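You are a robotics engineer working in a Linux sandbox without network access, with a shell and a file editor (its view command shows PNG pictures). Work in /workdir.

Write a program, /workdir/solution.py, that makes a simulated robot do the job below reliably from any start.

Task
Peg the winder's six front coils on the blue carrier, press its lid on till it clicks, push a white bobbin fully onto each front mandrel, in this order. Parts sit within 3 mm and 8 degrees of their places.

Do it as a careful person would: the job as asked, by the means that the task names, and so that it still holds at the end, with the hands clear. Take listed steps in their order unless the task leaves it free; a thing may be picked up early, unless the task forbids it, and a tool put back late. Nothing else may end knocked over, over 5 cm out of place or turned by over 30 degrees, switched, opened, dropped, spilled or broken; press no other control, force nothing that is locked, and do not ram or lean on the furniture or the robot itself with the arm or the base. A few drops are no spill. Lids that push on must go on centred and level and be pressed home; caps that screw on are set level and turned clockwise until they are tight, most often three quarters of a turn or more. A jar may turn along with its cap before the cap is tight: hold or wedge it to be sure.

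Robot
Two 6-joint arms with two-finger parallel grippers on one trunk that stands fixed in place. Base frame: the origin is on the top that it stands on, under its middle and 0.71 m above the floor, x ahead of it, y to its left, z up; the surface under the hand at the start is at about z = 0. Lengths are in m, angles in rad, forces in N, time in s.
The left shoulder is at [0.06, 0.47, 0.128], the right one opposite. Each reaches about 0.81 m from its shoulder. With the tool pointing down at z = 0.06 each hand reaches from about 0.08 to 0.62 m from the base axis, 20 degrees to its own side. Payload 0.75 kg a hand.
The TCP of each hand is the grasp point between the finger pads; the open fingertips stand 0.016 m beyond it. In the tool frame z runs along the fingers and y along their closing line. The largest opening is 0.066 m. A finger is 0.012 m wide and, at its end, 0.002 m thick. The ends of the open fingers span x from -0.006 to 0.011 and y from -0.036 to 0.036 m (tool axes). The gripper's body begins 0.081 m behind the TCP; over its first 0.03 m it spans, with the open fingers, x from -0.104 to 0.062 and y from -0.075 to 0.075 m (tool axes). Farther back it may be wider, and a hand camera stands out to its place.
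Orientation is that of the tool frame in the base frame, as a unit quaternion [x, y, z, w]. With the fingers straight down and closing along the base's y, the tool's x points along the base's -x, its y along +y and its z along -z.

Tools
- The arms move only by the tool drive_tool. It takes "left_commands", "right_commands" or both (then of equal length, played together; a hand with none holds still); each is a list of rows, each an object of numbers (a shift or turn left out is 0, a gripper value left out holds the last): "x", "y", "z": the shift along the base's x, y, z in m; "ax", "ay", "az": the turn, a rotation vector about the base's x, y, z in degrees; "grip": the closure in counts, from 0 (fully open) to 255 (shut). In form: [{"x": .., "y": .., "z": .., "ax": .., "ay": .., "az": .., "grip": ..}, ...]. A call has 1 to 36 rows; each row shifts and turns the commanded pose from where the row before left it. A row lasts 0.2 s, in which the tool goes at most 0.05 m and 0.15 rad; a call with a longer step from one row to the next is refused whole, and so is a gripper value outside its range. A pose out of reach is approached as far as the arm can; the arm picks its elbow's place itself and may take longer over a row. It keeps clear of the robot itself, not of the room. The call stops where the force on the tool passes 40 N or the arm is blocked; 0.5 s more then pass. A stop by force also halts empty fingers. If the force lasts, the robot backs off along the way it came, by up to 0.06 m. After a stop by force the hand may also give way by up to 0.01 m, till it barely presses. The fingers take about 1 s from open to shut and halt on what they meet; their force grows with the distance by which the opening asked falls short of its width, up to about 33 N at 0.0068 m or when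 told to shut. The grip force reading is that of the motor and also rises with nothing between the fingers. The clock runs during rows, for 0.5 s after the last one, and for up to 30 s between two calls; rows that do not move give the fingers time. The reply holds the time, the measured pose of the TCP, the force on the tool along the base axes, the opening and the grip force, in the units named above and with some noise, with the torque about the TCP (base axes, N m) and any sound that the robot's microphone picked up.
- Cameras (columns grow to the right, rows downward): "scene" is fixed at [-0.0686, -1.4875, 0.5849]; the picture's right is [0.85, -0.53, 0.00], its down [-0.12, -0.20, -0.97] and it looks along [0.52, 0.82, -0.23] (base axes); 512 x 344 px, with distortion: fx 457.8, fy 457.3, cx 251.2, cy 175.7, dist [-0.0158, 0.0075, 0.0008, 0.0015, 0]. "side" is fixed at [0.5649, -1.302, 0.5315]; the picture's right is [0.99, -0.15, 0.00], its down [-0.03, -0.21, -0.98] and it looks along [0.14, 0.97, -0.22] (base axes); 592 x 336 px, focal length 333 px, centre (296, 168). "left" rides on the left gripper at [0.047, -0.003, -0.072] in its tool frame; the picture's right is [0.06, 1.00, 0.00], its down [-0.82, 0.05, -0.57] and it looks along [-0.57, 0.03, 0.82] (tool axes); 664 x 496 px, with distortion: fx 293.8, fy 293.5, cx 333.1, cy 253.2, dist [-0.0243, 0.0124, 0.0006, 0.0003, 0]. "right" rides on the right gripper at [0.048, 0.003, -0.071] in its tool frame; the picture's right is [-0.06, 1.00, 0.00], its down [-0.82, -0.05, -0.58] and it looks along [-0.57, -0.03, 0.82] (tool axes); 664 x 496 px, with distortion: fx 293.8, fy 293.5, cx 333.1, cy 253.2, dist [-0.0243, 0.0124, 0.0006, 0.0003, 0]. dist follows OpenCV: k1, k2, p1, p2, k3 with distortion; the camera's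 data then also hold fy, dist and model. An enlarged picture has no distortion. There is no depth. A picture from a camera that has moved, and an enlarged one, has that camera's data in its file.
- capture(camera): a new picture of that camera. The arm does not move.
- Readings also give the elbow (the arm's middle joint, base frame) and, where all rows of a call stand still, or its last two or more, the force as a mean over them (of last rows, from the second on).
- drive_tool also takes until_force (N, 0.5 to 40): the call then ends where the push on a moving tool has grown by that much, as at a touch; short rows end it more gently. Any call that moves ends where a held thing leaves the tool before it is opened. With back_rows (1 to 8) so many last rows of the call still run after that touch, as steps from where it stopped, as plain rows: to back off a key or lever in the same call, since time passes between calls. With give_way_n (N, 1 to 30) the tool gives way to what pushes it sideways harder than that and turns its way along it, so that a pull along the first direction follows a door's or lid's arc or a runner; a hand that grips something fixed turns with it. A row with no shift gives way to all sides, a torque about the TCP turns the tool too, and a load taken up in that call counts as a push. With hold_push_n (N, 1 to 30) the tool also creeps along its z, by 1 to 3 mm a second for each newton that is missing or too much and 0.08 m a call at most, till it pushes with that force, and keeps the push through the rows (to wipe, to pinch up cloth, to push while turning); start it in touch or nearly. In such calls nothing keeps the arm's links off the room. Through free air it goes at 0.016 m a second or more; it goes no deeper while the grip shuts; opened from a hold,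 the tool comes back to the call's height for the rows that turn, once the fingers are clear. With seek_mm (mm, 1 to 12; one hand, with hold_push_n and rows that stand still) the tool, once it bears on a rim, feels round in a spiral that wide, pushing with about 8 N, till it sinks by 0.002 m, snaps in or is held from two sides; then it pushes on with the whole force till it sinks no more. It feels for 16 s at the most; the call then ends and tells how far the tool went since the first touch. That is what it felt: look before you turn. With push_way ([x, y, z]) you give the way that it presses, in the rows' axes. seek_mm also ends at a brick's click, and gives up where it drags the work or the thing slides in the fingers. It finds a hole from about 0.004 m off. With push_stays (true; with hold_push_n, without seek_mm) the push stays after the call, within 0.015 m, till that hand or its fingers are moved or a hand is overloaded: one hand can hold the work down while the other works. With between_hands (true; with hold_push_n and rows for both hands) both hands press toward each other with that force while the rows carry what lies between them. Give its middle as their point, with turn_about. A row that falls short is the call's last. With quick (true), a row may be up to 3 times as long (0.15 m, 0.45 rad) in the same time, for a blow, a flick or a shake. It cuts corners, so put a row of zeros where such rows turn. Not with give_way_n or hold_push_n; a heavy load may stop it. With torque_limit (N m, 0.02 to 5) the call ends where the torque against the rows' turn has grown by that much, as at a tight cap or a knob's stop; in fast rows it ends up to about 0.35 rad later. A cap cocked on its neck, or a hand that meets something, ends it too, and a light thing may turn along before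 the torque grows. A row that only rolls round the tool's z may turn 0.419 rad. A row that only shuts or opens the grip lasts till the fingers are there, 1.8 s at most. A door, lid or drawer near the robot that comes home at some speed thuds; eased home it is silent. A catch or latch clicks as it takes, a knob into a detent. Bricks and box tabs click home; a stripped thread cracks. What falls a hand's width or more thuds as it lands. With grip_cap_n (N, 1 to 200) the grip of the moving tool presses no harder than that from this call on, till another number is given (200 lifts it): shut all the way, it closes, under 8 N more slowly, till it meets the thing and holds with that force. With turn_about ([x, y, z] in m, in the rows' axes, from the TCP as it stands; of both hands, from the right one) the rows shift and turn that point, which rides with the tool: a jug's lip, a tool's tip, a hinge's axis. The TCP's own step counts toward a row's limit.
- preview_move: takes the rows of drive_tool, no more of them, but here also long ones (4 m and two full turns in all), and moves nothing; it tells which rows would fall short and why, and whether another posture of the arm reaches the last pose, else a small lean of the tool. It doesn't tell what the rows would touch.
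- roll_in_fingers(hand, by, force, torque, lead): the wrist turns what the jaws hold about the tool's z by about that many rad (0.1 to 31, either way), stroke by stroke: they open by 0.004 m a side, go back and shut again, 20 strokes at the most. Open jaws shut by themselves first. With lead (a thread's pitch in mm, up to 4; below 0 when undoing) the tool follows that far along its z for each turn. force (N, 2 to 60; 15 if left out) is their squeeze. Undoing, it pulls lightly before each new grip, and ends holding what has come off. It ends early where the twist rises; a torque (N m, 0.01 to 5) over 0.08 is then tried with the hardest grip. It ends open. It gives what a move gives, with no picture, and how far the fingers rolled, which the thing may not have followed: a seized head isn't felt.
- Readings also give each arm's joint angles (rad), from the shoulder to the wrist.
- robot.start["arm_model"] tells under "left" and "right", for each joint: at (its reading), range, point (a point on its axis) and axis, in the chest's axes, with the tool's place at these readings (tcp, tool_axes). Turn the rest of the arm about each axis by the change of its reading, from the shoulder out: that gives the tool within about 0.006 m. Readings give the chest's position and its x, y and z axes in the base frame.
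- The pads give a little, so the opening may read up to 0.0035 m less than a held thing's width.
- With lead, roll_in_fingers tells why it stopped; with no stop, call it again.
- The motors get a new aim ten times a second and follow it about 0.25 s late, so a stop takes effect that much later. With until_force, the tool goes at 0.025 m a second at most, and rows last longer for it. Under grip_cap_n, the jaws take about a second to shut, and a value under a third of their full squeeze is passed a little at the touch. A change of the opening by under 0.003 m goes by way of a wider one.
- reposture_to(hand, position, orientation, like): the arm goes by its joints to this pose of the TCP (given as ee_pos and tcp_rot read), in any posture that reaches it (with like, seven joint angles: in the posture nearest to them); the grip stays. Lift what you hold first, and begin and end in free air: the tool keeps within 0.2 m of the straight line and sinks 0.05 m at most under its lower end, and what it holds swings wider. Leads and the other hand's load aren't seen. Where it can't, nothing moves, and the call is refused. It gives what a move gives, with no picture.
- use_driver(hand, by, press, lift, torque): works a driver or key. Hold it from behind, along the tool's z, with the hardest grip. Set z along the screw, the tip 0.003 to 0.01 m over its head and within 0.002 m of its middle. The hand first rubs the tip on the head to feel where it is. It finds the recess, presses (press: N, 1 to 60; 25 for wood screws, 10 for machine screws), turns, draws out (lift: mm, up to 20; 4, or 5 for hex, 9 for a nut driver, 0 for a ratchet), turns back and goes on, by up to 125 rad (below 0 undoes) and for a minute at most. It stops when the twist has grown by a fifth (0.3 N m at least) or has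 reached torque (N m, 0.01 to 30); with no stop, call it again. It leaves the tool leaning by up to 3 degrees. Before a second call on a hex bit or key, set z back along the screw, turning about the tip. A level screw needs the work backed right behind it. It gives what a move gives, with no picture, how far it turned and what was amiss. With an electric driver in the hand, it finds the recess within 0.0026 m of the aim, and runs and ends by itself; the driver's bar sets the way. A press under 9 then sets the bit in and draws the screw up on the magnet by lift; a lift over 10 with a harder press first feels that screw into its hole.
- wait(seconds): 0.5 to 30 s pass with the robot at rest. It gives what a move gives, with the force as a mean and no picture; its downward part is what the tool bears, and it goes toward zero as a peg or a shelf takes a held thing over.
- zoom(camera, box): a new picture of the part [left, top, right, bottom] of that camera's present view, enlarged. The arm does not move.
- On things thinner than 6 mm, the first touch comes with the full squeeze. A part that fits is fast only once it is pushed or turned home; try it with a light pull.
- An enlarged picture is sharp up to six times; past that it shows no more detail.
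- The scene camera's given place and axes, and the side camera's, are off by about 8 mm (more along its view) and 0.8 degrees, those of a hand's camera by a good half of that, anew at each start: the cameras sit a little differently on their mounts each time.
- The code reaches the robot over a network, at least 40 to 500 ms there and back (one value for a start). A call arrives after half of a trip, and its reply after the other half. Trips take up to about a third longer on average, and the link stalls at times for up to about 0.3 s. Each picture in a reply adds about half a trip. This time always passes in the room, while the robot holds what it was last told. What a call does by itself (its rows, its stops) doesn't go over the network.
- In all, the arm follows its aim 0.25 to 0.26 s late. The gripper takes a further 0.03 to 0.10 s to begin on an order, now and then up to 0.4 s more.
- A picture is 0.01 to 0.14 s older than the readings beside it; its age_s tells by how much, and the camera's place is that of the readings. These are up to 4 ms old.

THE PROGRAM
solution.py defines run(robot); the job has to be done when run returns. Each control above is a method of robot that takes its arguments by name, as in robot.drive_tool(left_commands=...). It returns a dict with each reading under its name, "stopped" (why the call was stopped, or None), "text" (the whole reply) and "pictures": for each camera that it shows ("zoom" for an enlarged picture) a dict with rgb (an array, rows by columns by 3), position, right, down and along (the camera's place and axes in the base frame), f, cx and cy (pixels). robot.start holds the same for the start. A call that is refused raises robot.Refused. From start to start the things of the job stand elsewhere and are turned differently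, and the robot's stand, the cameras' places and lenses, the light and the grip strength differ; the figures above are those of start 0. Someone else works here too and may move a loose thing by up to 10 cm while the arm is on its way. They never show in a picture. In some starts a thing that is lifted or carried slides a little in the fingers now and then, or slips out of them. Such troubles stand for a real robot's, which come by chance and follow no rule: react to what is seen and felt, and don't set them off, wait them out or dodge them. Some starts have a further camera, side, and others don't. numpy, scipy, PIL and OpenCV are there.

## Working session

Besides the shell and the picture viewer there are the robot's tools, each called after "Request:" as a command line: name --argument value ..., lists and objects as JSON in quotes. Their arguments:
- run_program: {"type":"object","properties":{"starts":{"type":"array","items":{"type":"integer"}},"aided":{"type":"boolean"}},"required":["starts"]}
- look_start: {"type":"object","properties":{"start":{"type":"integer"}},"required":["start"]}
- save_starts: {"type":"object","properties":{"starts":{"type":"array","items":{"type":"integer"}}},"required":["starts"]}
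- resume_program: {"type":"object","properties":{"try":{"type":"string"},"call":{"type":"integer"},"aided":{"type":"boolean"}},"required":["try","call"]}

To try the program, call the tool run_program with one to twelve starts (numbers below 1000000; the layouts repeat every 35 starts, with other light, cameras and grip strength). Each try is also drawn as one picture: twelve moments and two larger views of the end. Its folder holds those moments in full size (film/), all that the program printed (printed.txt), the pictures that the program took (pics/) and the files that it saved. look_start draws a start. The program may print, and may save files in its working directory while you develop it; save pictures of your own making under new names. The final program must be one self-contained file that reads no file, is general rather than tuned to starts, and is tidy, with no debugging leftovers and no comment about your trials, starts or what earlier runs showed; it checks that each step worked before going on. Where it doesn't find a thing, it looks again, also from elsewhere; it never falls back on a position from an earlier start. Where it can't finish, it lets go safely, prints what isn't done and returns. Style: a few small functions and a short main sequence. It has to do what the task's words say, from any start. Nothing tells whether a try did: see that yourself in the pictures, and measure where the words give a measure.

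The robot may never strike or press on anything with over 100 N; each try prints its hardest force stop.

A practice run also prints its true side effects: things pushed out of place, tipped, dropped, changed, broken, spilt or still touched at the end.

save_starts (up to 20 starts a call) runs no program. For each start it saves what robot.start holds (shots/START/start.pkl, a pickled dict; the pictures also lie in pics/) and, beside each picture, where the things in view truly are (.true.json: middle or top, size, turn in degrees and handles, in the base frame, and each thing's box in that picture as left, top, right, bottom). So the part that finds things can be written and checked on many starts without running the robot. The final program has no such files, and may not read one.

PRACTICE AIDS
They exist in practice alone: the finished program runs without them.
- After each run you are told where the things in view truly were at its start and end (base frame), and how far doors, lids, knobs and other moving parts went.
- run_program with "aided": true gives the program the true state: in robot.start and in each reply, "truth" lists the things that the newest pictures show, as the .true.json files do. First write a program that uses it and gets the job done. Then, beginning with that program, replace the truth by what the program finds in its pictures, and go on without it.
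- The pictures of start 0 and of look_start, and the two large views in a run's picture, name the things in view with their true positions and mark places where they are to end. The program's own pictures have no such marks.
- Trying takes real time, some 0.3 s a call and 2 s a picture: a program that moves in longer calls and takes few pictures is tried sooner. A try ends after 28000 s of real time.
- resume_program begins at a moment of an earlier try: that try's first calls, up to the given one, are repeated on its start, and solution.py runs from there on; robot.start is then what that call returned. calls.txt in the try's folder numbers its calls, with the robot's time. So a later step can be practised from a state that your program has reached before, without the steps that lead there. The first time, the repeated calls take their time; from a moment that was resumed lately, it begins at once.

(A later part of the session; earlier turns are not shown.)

Request:
run_program --starts '[152,153,154,155,156,157,158,159,160,161,162,163]'

```text
start 152: the program ran to its end; ended at 1014 s after 625 calls; force stops 0; side effects: none; picture: runs/047_start152/film.png
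truly, at the start (base frame, m): blue coil carrier middle [0.225, 0.106, 0.013], turned 173.0 degrees; wound coil middle [0.448, 0.124, 0.227], turned -90.0 degrees; wound coil middle [0.448, 0.024, 0.227], turned -90.0 degrees; wound coil middle [0.448, -0.076, 0.227], turned -90.0 degrees; wound coil middle [0.448, -0.176, 0.227], turned -90.0 degrees; wound coil middle [0.448, -0.276, 0.227], turned -90.0 degrees; wound coil middle [0.448, -0.376, 0.227], turned -90.0 degrees; clear carrier lid middle [0.257, -0.071, 0.024], turned -101.0 degrees; wound coil middle [0.685, 0.124, 0.297], turned -90.0 degrees; wound coil middle [0.685, 0.024, 0.297], turned -90.0 degrees; wound coil middle [0.685, -0.076, 0.297], turned -90.0 degrees; wound coil middle [0.685, -0.176, 0.297], turned -90.0 degrees; wound coil middle [0.685, -0.276, 0.297], turned -90.0 degrees; wound coil middle [0.685, -0.376, 0.297], turned -90.0 degrees; white bobbin middle [0.327, -0.356, 0.019], turned -110.0 degrees; white bobbin middle [0.312, -0.397, 0.019], turned -110.0 degrees
truly, at the end (base frame, m): blue coil carrier middle [0.197, 0.064, 0.013], turned 91.0 degrees; wound coil middle [0.217, 0.108, 0.021], turned -89.0 degrees; wound coil middle [0.175, 0.107, 0.021], turned -89.0 degrees; wound coil middle [0.218, 0.064, 0.021], turned -89.0 degrees; wound coil middle [0.176, 0.063, 0.021], turned -88.0 degrees; wound coil middle [0.219, 0.02, 0.021], turned -89.0 degrees; wound coil middle [0.177, 0.019, 0.021], turned -88.0 degrees; clear carrier lid middle [0.197, 0.064, 0.03], turned -89.0 degrees; wound coil middle [0.685, 0.124, 0.297], turned -90.0 degrees; wound coil middle [0.685, 0.024, 0.297], turned -90.0 degrees; wound coil middle [0.685, -0.076, 0.297], turned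 -90.0 degrees; wound coil middle [0.685, -0.176, 0.297], turned -90.0 degrees; wound coil middle [0.685, -0.276, 0.297], turned -90.0 degrees; wound coil middle [0.685, -0.376, 0.297], turned -90.0 degrees; white bobbin middle [0.449, 0.124, 0.227], turned -90.0 degrees; white bobbin middle [0.449, 0.024, 0.227], turned -90.0 degrees

start 153: the program ran to its end; ended at 813 s after 604 calls; force stops 1, the hardest at 40 N; side effects: none; picture: runs/047_start153/film.png
truly, at the start (base frame, m): blue coil carrier middle [0.209, 0.041, 0.013], turned -87.0 degrees; wound coil middle [0.398, 0.074, 0.227], turned -90.0 degrees; wound coil middle [0.398, -0.026, 0.227], turned -90.0 degrees; wound coil middle [0.398, -0.126, 0.227], turned -90.0 degrees; wound coil middle [0.398, -0.226, 0.227], turned -90.0 degrees; wound coil middle [0.398, -0.326, 0.227], turned -90.0 degrees; wound coil middle [0.398, -0.426, 0.227], turned -90.0 degrees; clear carrier lid middle [0.263, -0.124, 0.024], turned -83.0 degrees; wound coil middle [0.635, -0.026, 0.297], turned -90.0 degrees; wound coil middle [0.635, -0.126, 0.297], turned -90.0 degrees; wound coil middle [0.635, -0.226, 0.297], turned -90.0 degrees; wound coil middle [0.635, -0.326, 0.297], turned -90.0 degrees; wound coil middle [0.635, -0.426, 0.297], turned -90.0 degrees; white bobbin middle [0.229, -0.365, 0.019], turned -74.0 degrees; white bobbin middle [0.241, -0.408, 0.019], turned -74.0 degrees; white bobbin middle [0.253, -0.45, 0.019], turned -74.0 degrees
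truly, at the end (base frame, m): blue coil carrier middle [0.202, 0.048, 0.013], turned -90.0 degrees; wound coil middle [0.223, 0.092, 0.021], turned -90.0 degrees; wound coil middle [0.181, 0.092, 0.021], turned -90.0 degrees; wound coil middle [0.223, 0.048, 0.021], turned -90.0 degrees; wound coil middle [0.181, 0.048, 0.021], turned -90.0 degrees; wound coil middle [0.222, 0.004, 0.021], turned -90.0 degrees; wound coil middle [0.181, 0.004, 0.021], turned -90.0 degrees; clear carrier lid middle [0.202, 0.048, 0.03], turned -90.0 degrees; wound coil middle [0.635, -0.026, 0.297], turned -90.0 degrees; wound coil middle [0.635, -0.126, 0.297], turned -90.0 degrees; wound coil middle [0.635, -0.226, 0.297], turned -90.0 degrees; wound coil middle [0.635, -0.326, 0.297], turned -90.0 degrees; wound coil middle [0.635, -0.426, 0.297], turned -90.0 degrees; white bobbin middle [0.399, -0.326, 0.227], turned -90.0 degrees; white bobbin middle [0.399, 0.074, 0.227], turned -90.0 degrees; white bobbin middle [0.399, -0.026, 0.227], turned -90.0 degrees

start 154: the program ran to its end; ended at 872 s after 601 calls; force stops 0; side effects: none; picture: runs/047_start154/film.png
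truly, at the start (base frame, m): blue coil carrier middle [0.239, 0.096, 0.013], turned -105.0 degrees; wound coil middle [0.448, 0.124, 0.227], turned -90.0 degrees; wound coil middle [0.448, 0.024, 0.227], turned -90.0 degrees; wound coil middle [0.448, -0.076, 0.227], turned -90.0 degrees; wound coil middle [0.448, -0.176, 0.227], turned -90.0 degrees; wound coil middle [0.448, -0.276, 0.227], turned -90.0 degrees; wound coil middle [0.448, -0.376, 0.227], turned -90.0 degrees; clear carrier lid middle [0.27, -0.075, 0.024], turned -90.0 degrees; wound coil middle [0.685, 0.124, 0.297], turned -90.0 degrees; wound coil middle [0.685, 0.024, 0.297], turned -90.0 degrees; wound coil middle [0.685, -0.076, 0.297], turned -90.0 degrees; wound coil middle [0.685, -0.176, 0.297], turned -90.0 degrees; wound coil middle [0.685, -0.276, 0.297], turned -90.0 degrees; wound coil middle [0.685, -0.376, 0.297], turned -90.0 degrees; white bobbin middle [0.257, -0.358, 0.019], turned -94.0 degrees; white bobbin middle [0.254, -0.402, 0.019], turned -94.0 degrees
truly, at the end (base frame, m): blue coil carrier middle [0.205, 0.046, 0.013], turned -89.0 degrees; wound coil middle [0.225, 0.09, 0.021], turned -88.0 degrees; wound coil middle [0.184, 0.09, 0.021], turned -89.0 degrees; wound coil middle [0.226, 0.046, 0.021], turned -89.0 degrees; wound coil middle [0.184, 0.046, 0.021], turned -89.0 degrees; wound coil middle [0.227, 0.002, 0.021], turned -89.0 degrees; wound coil middle [0.185, 0.002, 0.021], turned -90.0 degrees; clear carrier lid middle [0.205, 0.046, 0.03], turned -89.0 degrees; wound coil middle [0.685, 0.124, 0.297], turned -90.0 degrees; wound coil middle [0.685, 0.024, 0.297], turned -90.0 degrees; wound coil middle [0.685, -0.076, 0.297], turned -90.0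 degrees; wound coil middle [0.685, -0.176, 0.297], turned -90.0 degrees; wound coil middle [0.685, -0.276, 0.297], turned -90.0 degrees; wound coil middle [0.685, -0.376, 0.297], turned -90.0 degrees; white bobbin middle [0.449, 0.124, 0.227], turned -90.0 degrees; white bobbin middle [0.449, 0.024, 0.227], turned -90.0 degrees

start 155: the program ran to its end; ended at 865 s after 592 calls; force stops 1, the hardest at 40 N; side effects: none; picture: runs/047_start155/film.png
truly, at the start (base frame, m): blue coil carrier middle [0.27, 0.086, 0.013], turned -87.0 degrees; wound coil middle [0.398, 0.124, 0.227], turned -90.0 degrees; wound coil middle [0.398, 0.024, 0.227], turned -90.0 degrees; wound coil middle [0.398, -0.076, 0.227], turned -90.0 degrees; wound coil middle [0.398, -0.176, 0.227], turned -90.0 degrees; wound coil middle [0.398, -0.276, 0.227], turned -90.0 degrees; wound coil middle [0.398, -0.376, 0.227], turned -90.0 degrees; clear carrier lid middle [0.225, -0.083, 0.024], turned -85.0 degrees; wound coil middle [0.635, 0.124, 0.297], turned -90.0 degrees; wound coil middle [0.635, 0.024, 0.297], turned -90.0 degrees; wound coil middle [0.635, -0.076, 0.297], turned -90.0 degrees; wound coil middle [0.635, -0.176, 0.297], turned -90.0 degrees; wound coil middle [0.635, -0.276, 0.297], turned -90.0 degrees; wound coil middle [0.635, -0.376, 0.297], turned -90.0 degrees; white bobbin middle [0.225, -0.342, 0.019], turned -68.0 degrees; white bobbin middle [0.242, -0.383, 0.019], turned -68.0 degrees
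truly, at the end (base frame, m): blue coil carrier middle [0.204, 0.059, 0.013], turned -91.0 degrees; wound coil middle [0.226, 0.103, 0.021], turned -91.0 degrees; wound coil middle [0.184, 0.103, 0.021], turned -92.0 degrees; wound coil middle [0.225, 0.059, 0.021], turned -91.0 degrees; wound coil middle [0.183, 0.059, 0.021], turned -90.0 degrees; wound coil middle [0.224, 0.015, 0.021], turned -91.0 degrees; wound coil middle [0.182, 0.015, 0.021], turned -91.0 degrees; clear carrier lid middle [0.204, 0.059, 0.03], turned -91.0 degrees; wound coil middle [0.635, 0.124, 0.297], turned -90.0 degrees; wound coil middle [0.635, 0.024, 0.297], turned -90.0 degrees; wound coil middle [0.635, -0.076, 0.297], turned -90.0 degrees; wound coil middle [0.635, -0.176, 0.297], turned -90.0 degrees; wound coil middle [0.635, -0.276, 0.297], turned -90.0 degrees; wound coil middle [0.635, -0.376, 0.297], turned -90.0 degrees; white bobbin middle [0.399, -0.376, 0.227], turned -90.0 degrees; white bobbin middle [0.399, 0.024, 0.227], turned -90.0 degrees

start 156: the program ran to its end; ended at 812 s after 612 calls; force stops 0; side effects: none; picture: runs/047_start156/film.png
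truly, at the start (base frame, m): blue coil carrier middle [0.253, 0.097, 0.013], turned -87.0 degrees; wound coil middle [0.448, 0.124, 0.227], turned -90.0 degrees; wound coil middle [0.448, 0.024, 0.227], turned -90.0 degrees; wound coil middle [0.448, -0.076, 0.227], turned -90.0 degrees; wound coil middle [0.448, -0.176, 0.227], turned -90.0 degrees; wound coil middle [0.448, -0.276, 0.227], turned -90.0 degrees; wound coil middle [0.448, -0.376, 0.227], turned -90.0 degrees; clear carrier lid middle [0.282, -0.072, 0.024], turned 88.0 degrees; wound coil middle [0.685, 0.124, 0.297], turned -90.0 degrees; wound coil middle [0.685, 0.024, 0.297], turned -90.0 degrees; wound coil middle [0.685, -0.076, 0.297], turned -90.0 degrees; wound coil middle [0.685, -0.176, 0.297], turned -90.0 degrees; wound coil middle [0.685, -0.276, 0.297], turned -90.0 degrees; wound coil middle [0.685, -0.376, 0.297], turned -90.0 degrees; white bobbin middle [0.308, -0.352, 0.019], turned -93.0 degrees; white bobbin middle [0.306, -0.396, 0.019], turned -93.0 degrees
truly, at the end (base frame, m): blue coil carrier middle [0.204, 0.052, 0.013], turned -89.0 degrees; wound coil middle [0.224, 0.096, 0.021], turned -89.0 degrees; wound coil middle [0.182, 0.096, 0.021], turned -88.0 degrees; wound coil middle [0.225, 0.052, 0.021], turned -90.0 degrees; wound coil middle [0.183, 0.052, 0.021], turned -90.0 degrees; wound coil middle [0.226, 0.008, 0.021], turned -90.0 degrees; wound coil middle [0.184, 0.008, 0.021], turned -90.0 degrees; clear carrier lid middle [0.204, 0.052, 0.03], turned 91.0 degrees; wound coil middle [0.685, 0.124, 0.297], turned -90.0 degrees; wound coil middle [0.685, 0.024, 0.297], turned -90.0 degrees; wound coil middle [0.685, -0.076, 0.297], turned -90.0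 degrees; wound coil middle [0.685, -0.176, 0.297], turned -90.0 degrees; wound coil middle [0.685, -0.276, 0.297], turned -90.0 degrees; wound coil middle [0.685, -0.376, 0.297], turned -90.0 degrees; white bobbin middle [0.449, 0.124, 0.227], turned -90.0 degrees; white bobbin middle [0.449, 0.024, 0.227], turned -90.0 degrees

start 157: the program ran to its end; ended at 879 s after 604 calls; force stops 0; side effects: none; picture: runs/047_start157/film.png
truly, at the start (base frame, m): blue coil carrier middle [0.24, 0.104, 0.013], turned -90.0 degrees; wound coil middle [0.448, 0.124, 0.227], turned -90.0 degrees; wound coil middle [0.448, 0.024, 0.227], turned -90.0 degrees; wound coil middle [0.448, -0.076, 0.227], turned -90.0 degrees; wound coil middle [0.448, -0.176, 0.227], turned -90.0 degrees; wound coil middle [0.448, -0.276, 0.227], turned -90.0 degrees; wound coil middle [0.448, -0.376, 0.227], turned -90.0 degrees; clear carrier lid middle [0.236, -0.063, 0.024], turned -97.0 degrees; wound coil middle [0.685, 0.124, 0.297], turned -90.0 degrees; wound coil middle [0.685, 0.024, 0.297], turned -90.0 degrees; wound coil middle [0.685, -0.076, 0.297], turned -90.0 degrees; wound coil middle [0.685, -0.176, 0.297], turned -90.0 degrees; wound coil middle [0.685, -0.276, 0.297], turned -90.0 degrees; wound coil middle [0.685, -0.376, 0.297], turned -90.0 degrees; white bobbin middle [0.296, -0.364, 0.019], turned -101.0 degrees; white bobbin middle [0.288, -0.407, 0.019], turned -101.0 degrees
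truly, at the end (base frame, m): blue coil carrier middle [0.206, 0.06, 0.013], turned -90.0 degrees; wound coil middle [0.226, 0.104, 0.021], turned -89.0 degrees; wound coil middle [0.185, 0.104, 0.021], turned -89.0 degrees; wound coil middle [0.226, 0.06, 0.021], turned -90.0 degrees; wound coil middle [0.185, 0.06, 0.021], turned -90.0 degrees; wound coil middle [0.227, 0.016, 0.021], turned -90.0 degrees; wound coil middle [0.185, 0.016, 0.021], turned -89.0 degrees; clear carrier lid middle [0.206, 0.06, 0.03], turned -90.0 degrees; wound coil middle [0.685, 0.124, 0.297], turned -90.0 degrees; wound coil middle [0.685, 0.024, 0.297], turned -90.0 degrees; wound coil middle [0.685, -0.076, 0.297], turned -90.0 degrees; wound coil middle [0.685, -0.176, 0.297], turned -90.0 degrees; wound coil middle [0.685, -0.276, 0.297], turned -90.0 degrees; wound coil middle [0.685, -0.376, 0.297], turned -90.0 degrees; white bobbin middle [0.449, 0.124, 0.227], turned -90.0 degrees; white bobbin middle [0.449, 0.024, 0.227], turned -90.0 degrees

start 158: the program ran to its end; ended at 834 s after 594 calls; force stops 0; side effects: none; picture: runs/047_start158/film.png
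truly, at the start (base frame, m): blue coil carrier middle [0.244, 0.096, 0.013], turned -96.0 degrees; wound coil middle [0.448, 0.124, 0.227], turned -90.0 degrees; wound coil middle [0.448, 0.024, 0.227], turned -90.0 degrees; wound coil middle [0.448, -0.076, 0.227], turned -90.0 degrees; wound coil middle [0.448, -0.176, 0.227], turned -90.0 degrees; wound coil middle [0.448, -0.276, 0.227], turned -90.0 degrees; wound coil middle [0.448, -0.376, 0.227], turned -90.0 degrees; clear carrier lid middle [0.252, -0.073, 0.024], turned -89.0 degrees; wound coil middle [0.685, 0.124, 0.297], turned -90.0 degrees; wound coil middle [0.685, 0.024, 0.297], turned -90.0 degrees; wound coil middle [0.685, -0.076, 0.297], turned -90.0 degrees; wound coil middle [0.685, -0.176, 0.297], turned -90.0 degrees; wound coil middle [0.685, -0.276, 0.297], turned -90.0 degrees; wound coil middle [0.685, -0.376, 0.297], turned -90.0 degrees; white bobbin middle [0.308, -0.337, 0.019], turned -113.0 degrees; white bobbin middle [0.291, -0.377, 0.019], turned -113.0 degrees
truly, at the end (base frame, m): blue coil carrier middle [0.197, 0.057, 0.013], turned -89.0 degrees; wound coil middle [0.217, 0.101, 0.021], turned -90.0 degrees; wound coil middle [0.176, 0.1, 0.021], turned -89.0 degrees; wound coil middle [0.218, 0.057, 0.021], turned -90.0 degrees; wound coil middle [0.176, 0.057, 0.021], turned -90.0 degrees; wound coil middle [0.218, 0.013, 0.021], turned -90.0 degrees; wound coil middle [0.176, 0.012, 0.021], turned -89.0 degrees; clear carrier lid middle [0.197, 0.057, 0.03], turned -90.0 degrees; wound coil middle [0.685, 0.124, 0.297], turned -90.0 degrees; wound coil middle [0.685, 0.024, 0.297], turned -90.0 degrees; wound coil middle [0.685, -0.076, 0.297], turned -90.0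 degrees; wound coil middle [0.685, -0.176, 0.297], turned -90.0 degrees; wound coil middle [0.685, -0.276, 0.297], turned -90.0 degrees; wound coil middle [0.685, -0.376, 0.297], turned -90.0 degrees; white bobbin middle [0.449, 0.124, 0.227], turned -90.0 degrees; white bobbin middle [0.449, 0.024, 0.227], turned -90.0 degrees

start 159: the program ran to its end; ended at 899 s after 635 calls; force stops 0; side effects: none; picture: runs/047_start159/film.png
truly, at the start (base frame, m): blue coil carrier middle [0.258, 0.093, 0.013], turned -67.0 degrees; wound coil middle [0.448, 0.124, 0.227], turned -90.0 degrees; wound coil middle [0.448, 0.024, 0.227], turned -90.0 degrees; wound coil middle [0.448, -0.076, 0.227], turned -90.0 degrees; wound coil middle [0.448, -0.176, 0.227], turned -90.0 degrees; wound coil middle [0.448, -0.276, 0.227], turned -90.0 degrees; wound coil middle [0.448, -0.376, 0.227], turned -90.0 degrees; clear carrier lid middle [0.276, -0.078, 0.024], turned -84.0 degrees; wound coil middle [0.685, 0.124, 0.297], turned -90.0 degrees; wound coil middle [0.685, 0.024, 0.297], turned -90.0 degrees; wound coil middle [0.685, -0.076, 0.297], turned -90.0 degrees; wound coil middle [0.685, -0.176, 0.297], turned -90.0 degrees; wound coil middle [0.685, -0.276, 0.297], turned -90.0 degrees; wound coil middle [0.685, -0.376, 0.297], turned -90.0 degrees; white bobbin middle [0.261, -0.318, 0.019], turned 17.0 degrees; white bobbin middle [0.26, -0.376, 0.019], turned -76.0 degrees
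truly, at the end (base frame, m): blue coil carrier middle [0.213, 0.052, 0.013], turned -90.0 degrees; wound coil middle [0.234, 0.096, 0.021], turned -90.0 degrees; wound coil middle [0.192, 0.096, 0.021], turned -90.0 degrees; wound coil middle [0.234, 0.052, 0.021], turned -90.0 degrees; wound coil middle [0.192, 0.052, 0.021], turned -90.0 degrees; wound coil middle [0.234, 0.008, 0.021], turned -90.0 degrees; wound coil middle [0.192, 0.008, 0.021], turned -90.0 degrees; clear carrier lid middle [0.213, 0.052, 0.03], turned -90.0 degrees; wound coil middle [0.685, 0.124, 0.297], turned -90.0 degrees; wound coil middle [0.685, 0.024, 0.297], turned -90.0 degrees; wound coil middle [0.685, -0.076, 0.297], turned -90.0 degrees; wound coil middle [0.685, -0.176, 0.297], turned -90.0 degrees; wound coil middle [0.685, -0.276, 0.297], turned -90.0 degrees; wound coil middle [0.685, -0.376, 0.297], turned -90.0 degrees; white bobbin middle [0.449, -0.376, 0.227], turned -90.0 degrees; white bobbin middle [0.449, 0.024, 0.227], turned -90.0 degrees

start 160: the program ran to its end; ended at 1027 s after 661 calls; force stops 0; side effects: none; picture: runs/047_start160/film.png
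truly, at the start (base frame, m): blue coil carrier middle [0.26, 0.093, 0.013], turned -103.0 degrees; wound coil middle [0.448, 0.124, 0.227], turned -90.0 degrees; wound coil middle [0.448, 0.024, 0.227], turned -90.0 degrees; wound coil middle [0.448, -0.076, 0.227], turned -90.0 degrees; wound coil middle [0.448, -0.176, 0.227], turned -90.0 degrees; wound coil middle [0.448, -0.276, 0.227], turned -90.0 degrees; wound coil middle [0.448, -0.376, 0.227], turned -90.0 degrees; clear carrier lid middle [0.239, -0.076, 0.024], turned -98.0 degrees; wound coil middle [0.685, 0.124, 0.297], turned -90.0 degrees; wound coil middle [0.685, 0.024, 0.297], turned -90.0 degrees; wound coil middle [0.685, -0.076, 0.297], turned -90.0 degrees; wound coil middle [0.685, -0.176, 0.297], turned -90.0 degrees; wound coil middle [0.685, -0.276, 0.297], turned -90.0 degrees; wound coil middle [0.685, -0.376, 0.297], turned -90.0 degrees; white bobbin middle [0.289, -0.342, 0.019], turned -97.0 degrees; white bobbin middle [0.284, -0.386, 0.019], turned -97.0 degrees
truly, at the end (base frame, m): blue coil carrier middle [0.2, 0.052, 0.013], turned -87.0 degrees; wound coil middle [0.219, 0.097, 0.021], turned -87.0 degrees; wound coil middle [0.178, 0.095, 0.021], turned -87.0 degrees; wound coil middle [0.221, 0.053, 0.021], turned -87.0 degrees; wound coil middle [0.179, 0.051, 0.021], turned -88.0 degrees; wound coil middle [0.223, 0.009, 0.021], turned -87.0 degrees; wound coil middle [0.181, 0.007, 0.021], turned -88.0 degrees; clear carrier lid middle [0.2, 0.052, 0.03], turned -87.0 degrees; wound coil middle [0.685, 0.124, 0.297], turned -90.0 degrees; wound coil middle [0.685, 0.024, 0.297], turned -90.0 degrees; wound coil middle [0.685, -0.076, 0.297], turned -90.0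 degrees; wound coil middle [0.685, -0.176, 0.297], turned -90.0 degrees; wound coil middle [0.685, -0.276, 0.297], turned -90.0 degrees; wound coil middle [0.685, -0.376, 0.297], turned -90.0 degrees; white bobbin middle [0.449, 0.124, 0.227], turned -90.0 degrees; white bobbin middle [0.449, 0.024, 0.227], turned -90.0 degrees

start 161: the program ran to its end; ended at 736 s after 563 calls; force stops 0; side effects: none; picture: runs/047_start161/film.png
truly, at the start (base frame, m): blue coil carrier middle [0.231, 0.093, 0.013], turned -91.0 degrees; wound coil middle [0.398, 0.124, 0.227], turned -90.0 degrees; wound coil middle [0.398, 0.024, 0.227], turned -90.0 degrees; wound coil middle [0.398, -0.076, 0.227], turned -90.0 degrees; wound coil middle [0.398, -0.176, 0.227], turned -90.0 degrees; wound coil middle [0.398, -0.276, 0.227], turned -90.0 degrees; wound coil middle [0.398, -0.376, 0.227], turned -90.0 degrees; clear carrier lid middle [0.227, -0.078, 0.024], turned -81.0 degrees; wound coil middle [0.635, 0.124, 0.297], turned -90.0 degrees; wound coil middle [0.635, 0.024, 0.297], turned -90.0 degrees; wound coil middle [0.635, -0.076, 0.297], turned -90.0 degrees; wound coil middle [0.635, -0.176, 0.297], turned -90.0 degrees; wound coil middle [0.635, -0.276, 0.297], turned -90.0 degrees; wound coil middle [0.635, -0.376, 0.297], turned -90.0 degrees; white bobbin middle [0.227, -0.318, 0.019], turned -71.0 degrees; white bobbin middle [0.241, -0.359, 0.019], turned -71.0 degrees
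truly, at the end (base frame, m): blue coil carrier middle [0.199, 0.046, 0.013], turned -89.0 degrees; wound coil middle [0.219, 0.091, 0.021], turned -90.0 degrees; wound coil middle [0.177, 0.09, 0.021], turned -89.0 degrees; wound coil middle [0.22, 0.047, 0.021], turned -89.0 degrees; wound coil middle [0.178, 0.046, 0.021], turned -88.0 degrees; wound coil middle [0.221, 0.003, 0.021], turned -89.0 degrees; wound coil middle [0.179, 0.002, 0.021], turned -89.0 degrees; clear carrier lid middle [0.199, 0.046, 0.03], turned -89.0 degrees; wound coil middle [0.635, 0.124, 0.297], turned -90.0 degrees; wound coil middle [0.635, 0.024, 0.297], turned -90.0 degrees; wound coil middle [0.635, -0.076, 0.297], turned -90.0 degrees; wound coil middle [0.635, -0.176, 0.297], turned -90.0 degrees; wound coil middle [0.635, -0.276, 0.297], turned -90.0 degrees; wound coil middle [0.635, -0.376, 0.297], turned -90.0 degrees; white bobbin middle [0.399, -0.376, 0.227], turned -90.0 degrees; white bobbin middle [0.399, 0.024, 0.227], turned -90.0 degrees

start 162: the program ran to its end; ended at 863 s after 617 calls; force stops 0; side effects: none; picture: runs/047_start162/film.png
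truly, at the start (base frame, m): blue coil carrier middle [0.291, 0.103, 0.013], turned -93.0 degrees; wound coil middle [0.448, 0.124, 0.227], turned -90.0 degrees; wound coil middle [0.448, 0.024, 0.227], turned -90.0 degrees; wound coil middle [0.448, -0.076, 0.227], turned -90.0 degrees; wound coil middle [0.448, -0.176, 0.227], turned -90.0 degrees; wound coil middle [0.448, -0.276, 0.227], turned -90.0 degrees; wound coil middle [0.448, -0.376, 0.227], turned -90.0 degrees; clear carrier lid middle [0.237, -0.062, 0.024], turned -102.0 degrees; wound coil middle [0.685, 0.124, 0.297], turned -90.0 degrees; wound coil middle [0.685, 0.024, 0.297], turned -90.0 degrees; wound coil middle [0.685, -0.076, 0.297], turned -90.0 degrees; wound coil middle [0.685, -0.176, 0.297], turned -90.0 degrees; wound coil middle [0.685, -0.276, 0.297], turned -90.0 degrees; wound coil middle [0.685, -0.376, 0.297], turned -90.0 degrees; white bobbin middle [0.288, -0.324, 0.019], turned -72.0 degrees; white bobbin middle [0.302, -0.366, 0.019], turned -72.0 degrees
truly, at the end (base frame, m): blue coil carrier middle [0.197, 0.058, 0.013], turned -88.0 degrees; wound coil middle [0.216, 0.102, 0.021], turned -88.0 degrees; wound coil middle [0.174, 0.101, 0.021], turned -88.0 degrees; wound coil middle [0.218, 0.058, 0.021], turned -88.0 degrees; wound coil middle [0.176, 0.057, 0.021], turned -89.0 degrees; wound coil middle [0.22, 0.014, 0.021], turned -88.0 degrees; wound coil middle [0.178, 0.013, 0.021], turned -88.0 degrees; clear carrier lid middle [0.197, 0.058, 0.03], turned -88.0 degrees; wound coil middle [0.685, 0.124, 0.297], turned -90.0 degrees; wound coil middle [0.685, 0.024, 0.297], turned -90.0 degrees; wound coil middle [0.685, -0.076, 0.297], turned -90.0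 degrees; wound coil middle [0.685, -0.176, 0.297], turned -90.0 degrees; wound coil middle [0.685, -0.276, 0.297], turned -90.0 degrees; wound coil middle [0.685, -0.376, 0.297], turned -90.0 degrees; white bobbin middle [0.449, -0.376, 0.227], turned -90.0 degrees; white bobbin middle [0.449, 0.024, 0.227], turned -90.0 degrees

start 163: the program ran to its end; ended at 886 s after 625 calls; force stops 0; side effects: none; picture: runs/047_start163/film.png
truly, at the start (base frame, m): blue coil carrier middle [0.214, 0.095, 0.013], turned -152.0 degrees; wound coil middle [0.448, 0.124, 0.227], turned -90.0 degrees; wound coil middle [0.448, 0.024, 0.227], turned -90.0 degrees; wound coil middle [0.448, -0.076, 0.227], turned -90.0 degrees; wound coil middle [0.448, -0.176, 0.227], turned -90.0 degrees; wound coil middle [0.448, -0.276, 0.227], turned -90.0 degrees; wound coil middle [0.448, -0.376, 0.227], turned -90.0 degrees; clear carrier lid middle [0.241, -0.072, 0.024], turned -77.0 degrees; wound coil middle [0.685, 0.124, 0.297], turned -90.0 degrees; wound coil middle [0.685, 0.024, 0.297], turned -90.0 degrees; wound coil middle [0.685, -0.076, 0.297], turned -90.0 degrees; wound coil middle [0.685, -0.176, 0.297], turned -90.0 degrees; wound coil middle [0.685, -0.276, 0.297], turned -90.0 degrees; wound coil middle [0.685, -0.376, 0.297], turned -90.0 degrees; white bobbin middle [0.308, -0.328, 0.019], turned -88.0 degrees; white bobbin middle [0.31, -0.372, 0.019], turned -88.0 degrees
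truly, at the end (base frame, m): blue coil carrier middle [0.205, 0.055, 0.013], turned -92.0 degrees; wound coil middle [0.227, 0.098, 0.021], turned -91.0 degrees; wound coil middle [0.185, 0.1, 0.021], turned -93.0 degrees; wound coil middle [0.226, 0.055, 0.021], turned -92.0 degrees; wound coil middle [0.184, 0.056, 0.021], turned -91.0 degrees; wound coil middle [0.224, 0.011, 0.021], turned -91.0 degrees; wound coil middle [0.183, 0.012, 0.021], turned -92.0 degrees; clear carrier lid middle [0.205, 0.055, 0.03], turned -92.0 degrees; wound coil middle [0.685, 0.124, 0.297], turned -90.0 degrees; wound coil middle [0.685, 0.024, 0.297], turned -90.0 degrees; wound coil middle [0.685, -0.076, 0.297], turned -90.0 degrees; wound coil middle [0.685, -0.176, 0.297], turned -90.0 degrees; wound coil middle [0.685, -0.276, 0.297], turned -90.0 degrees; wound coil middle [0.685, -0.376, 0.297], turned -90.0 degrees; white bobbin middle [0.449, -0.376, 0.227], turned -90.0 degrees; white bobbin middle [0.449, 0.124, 0.227], turned -90.0 degrees
```

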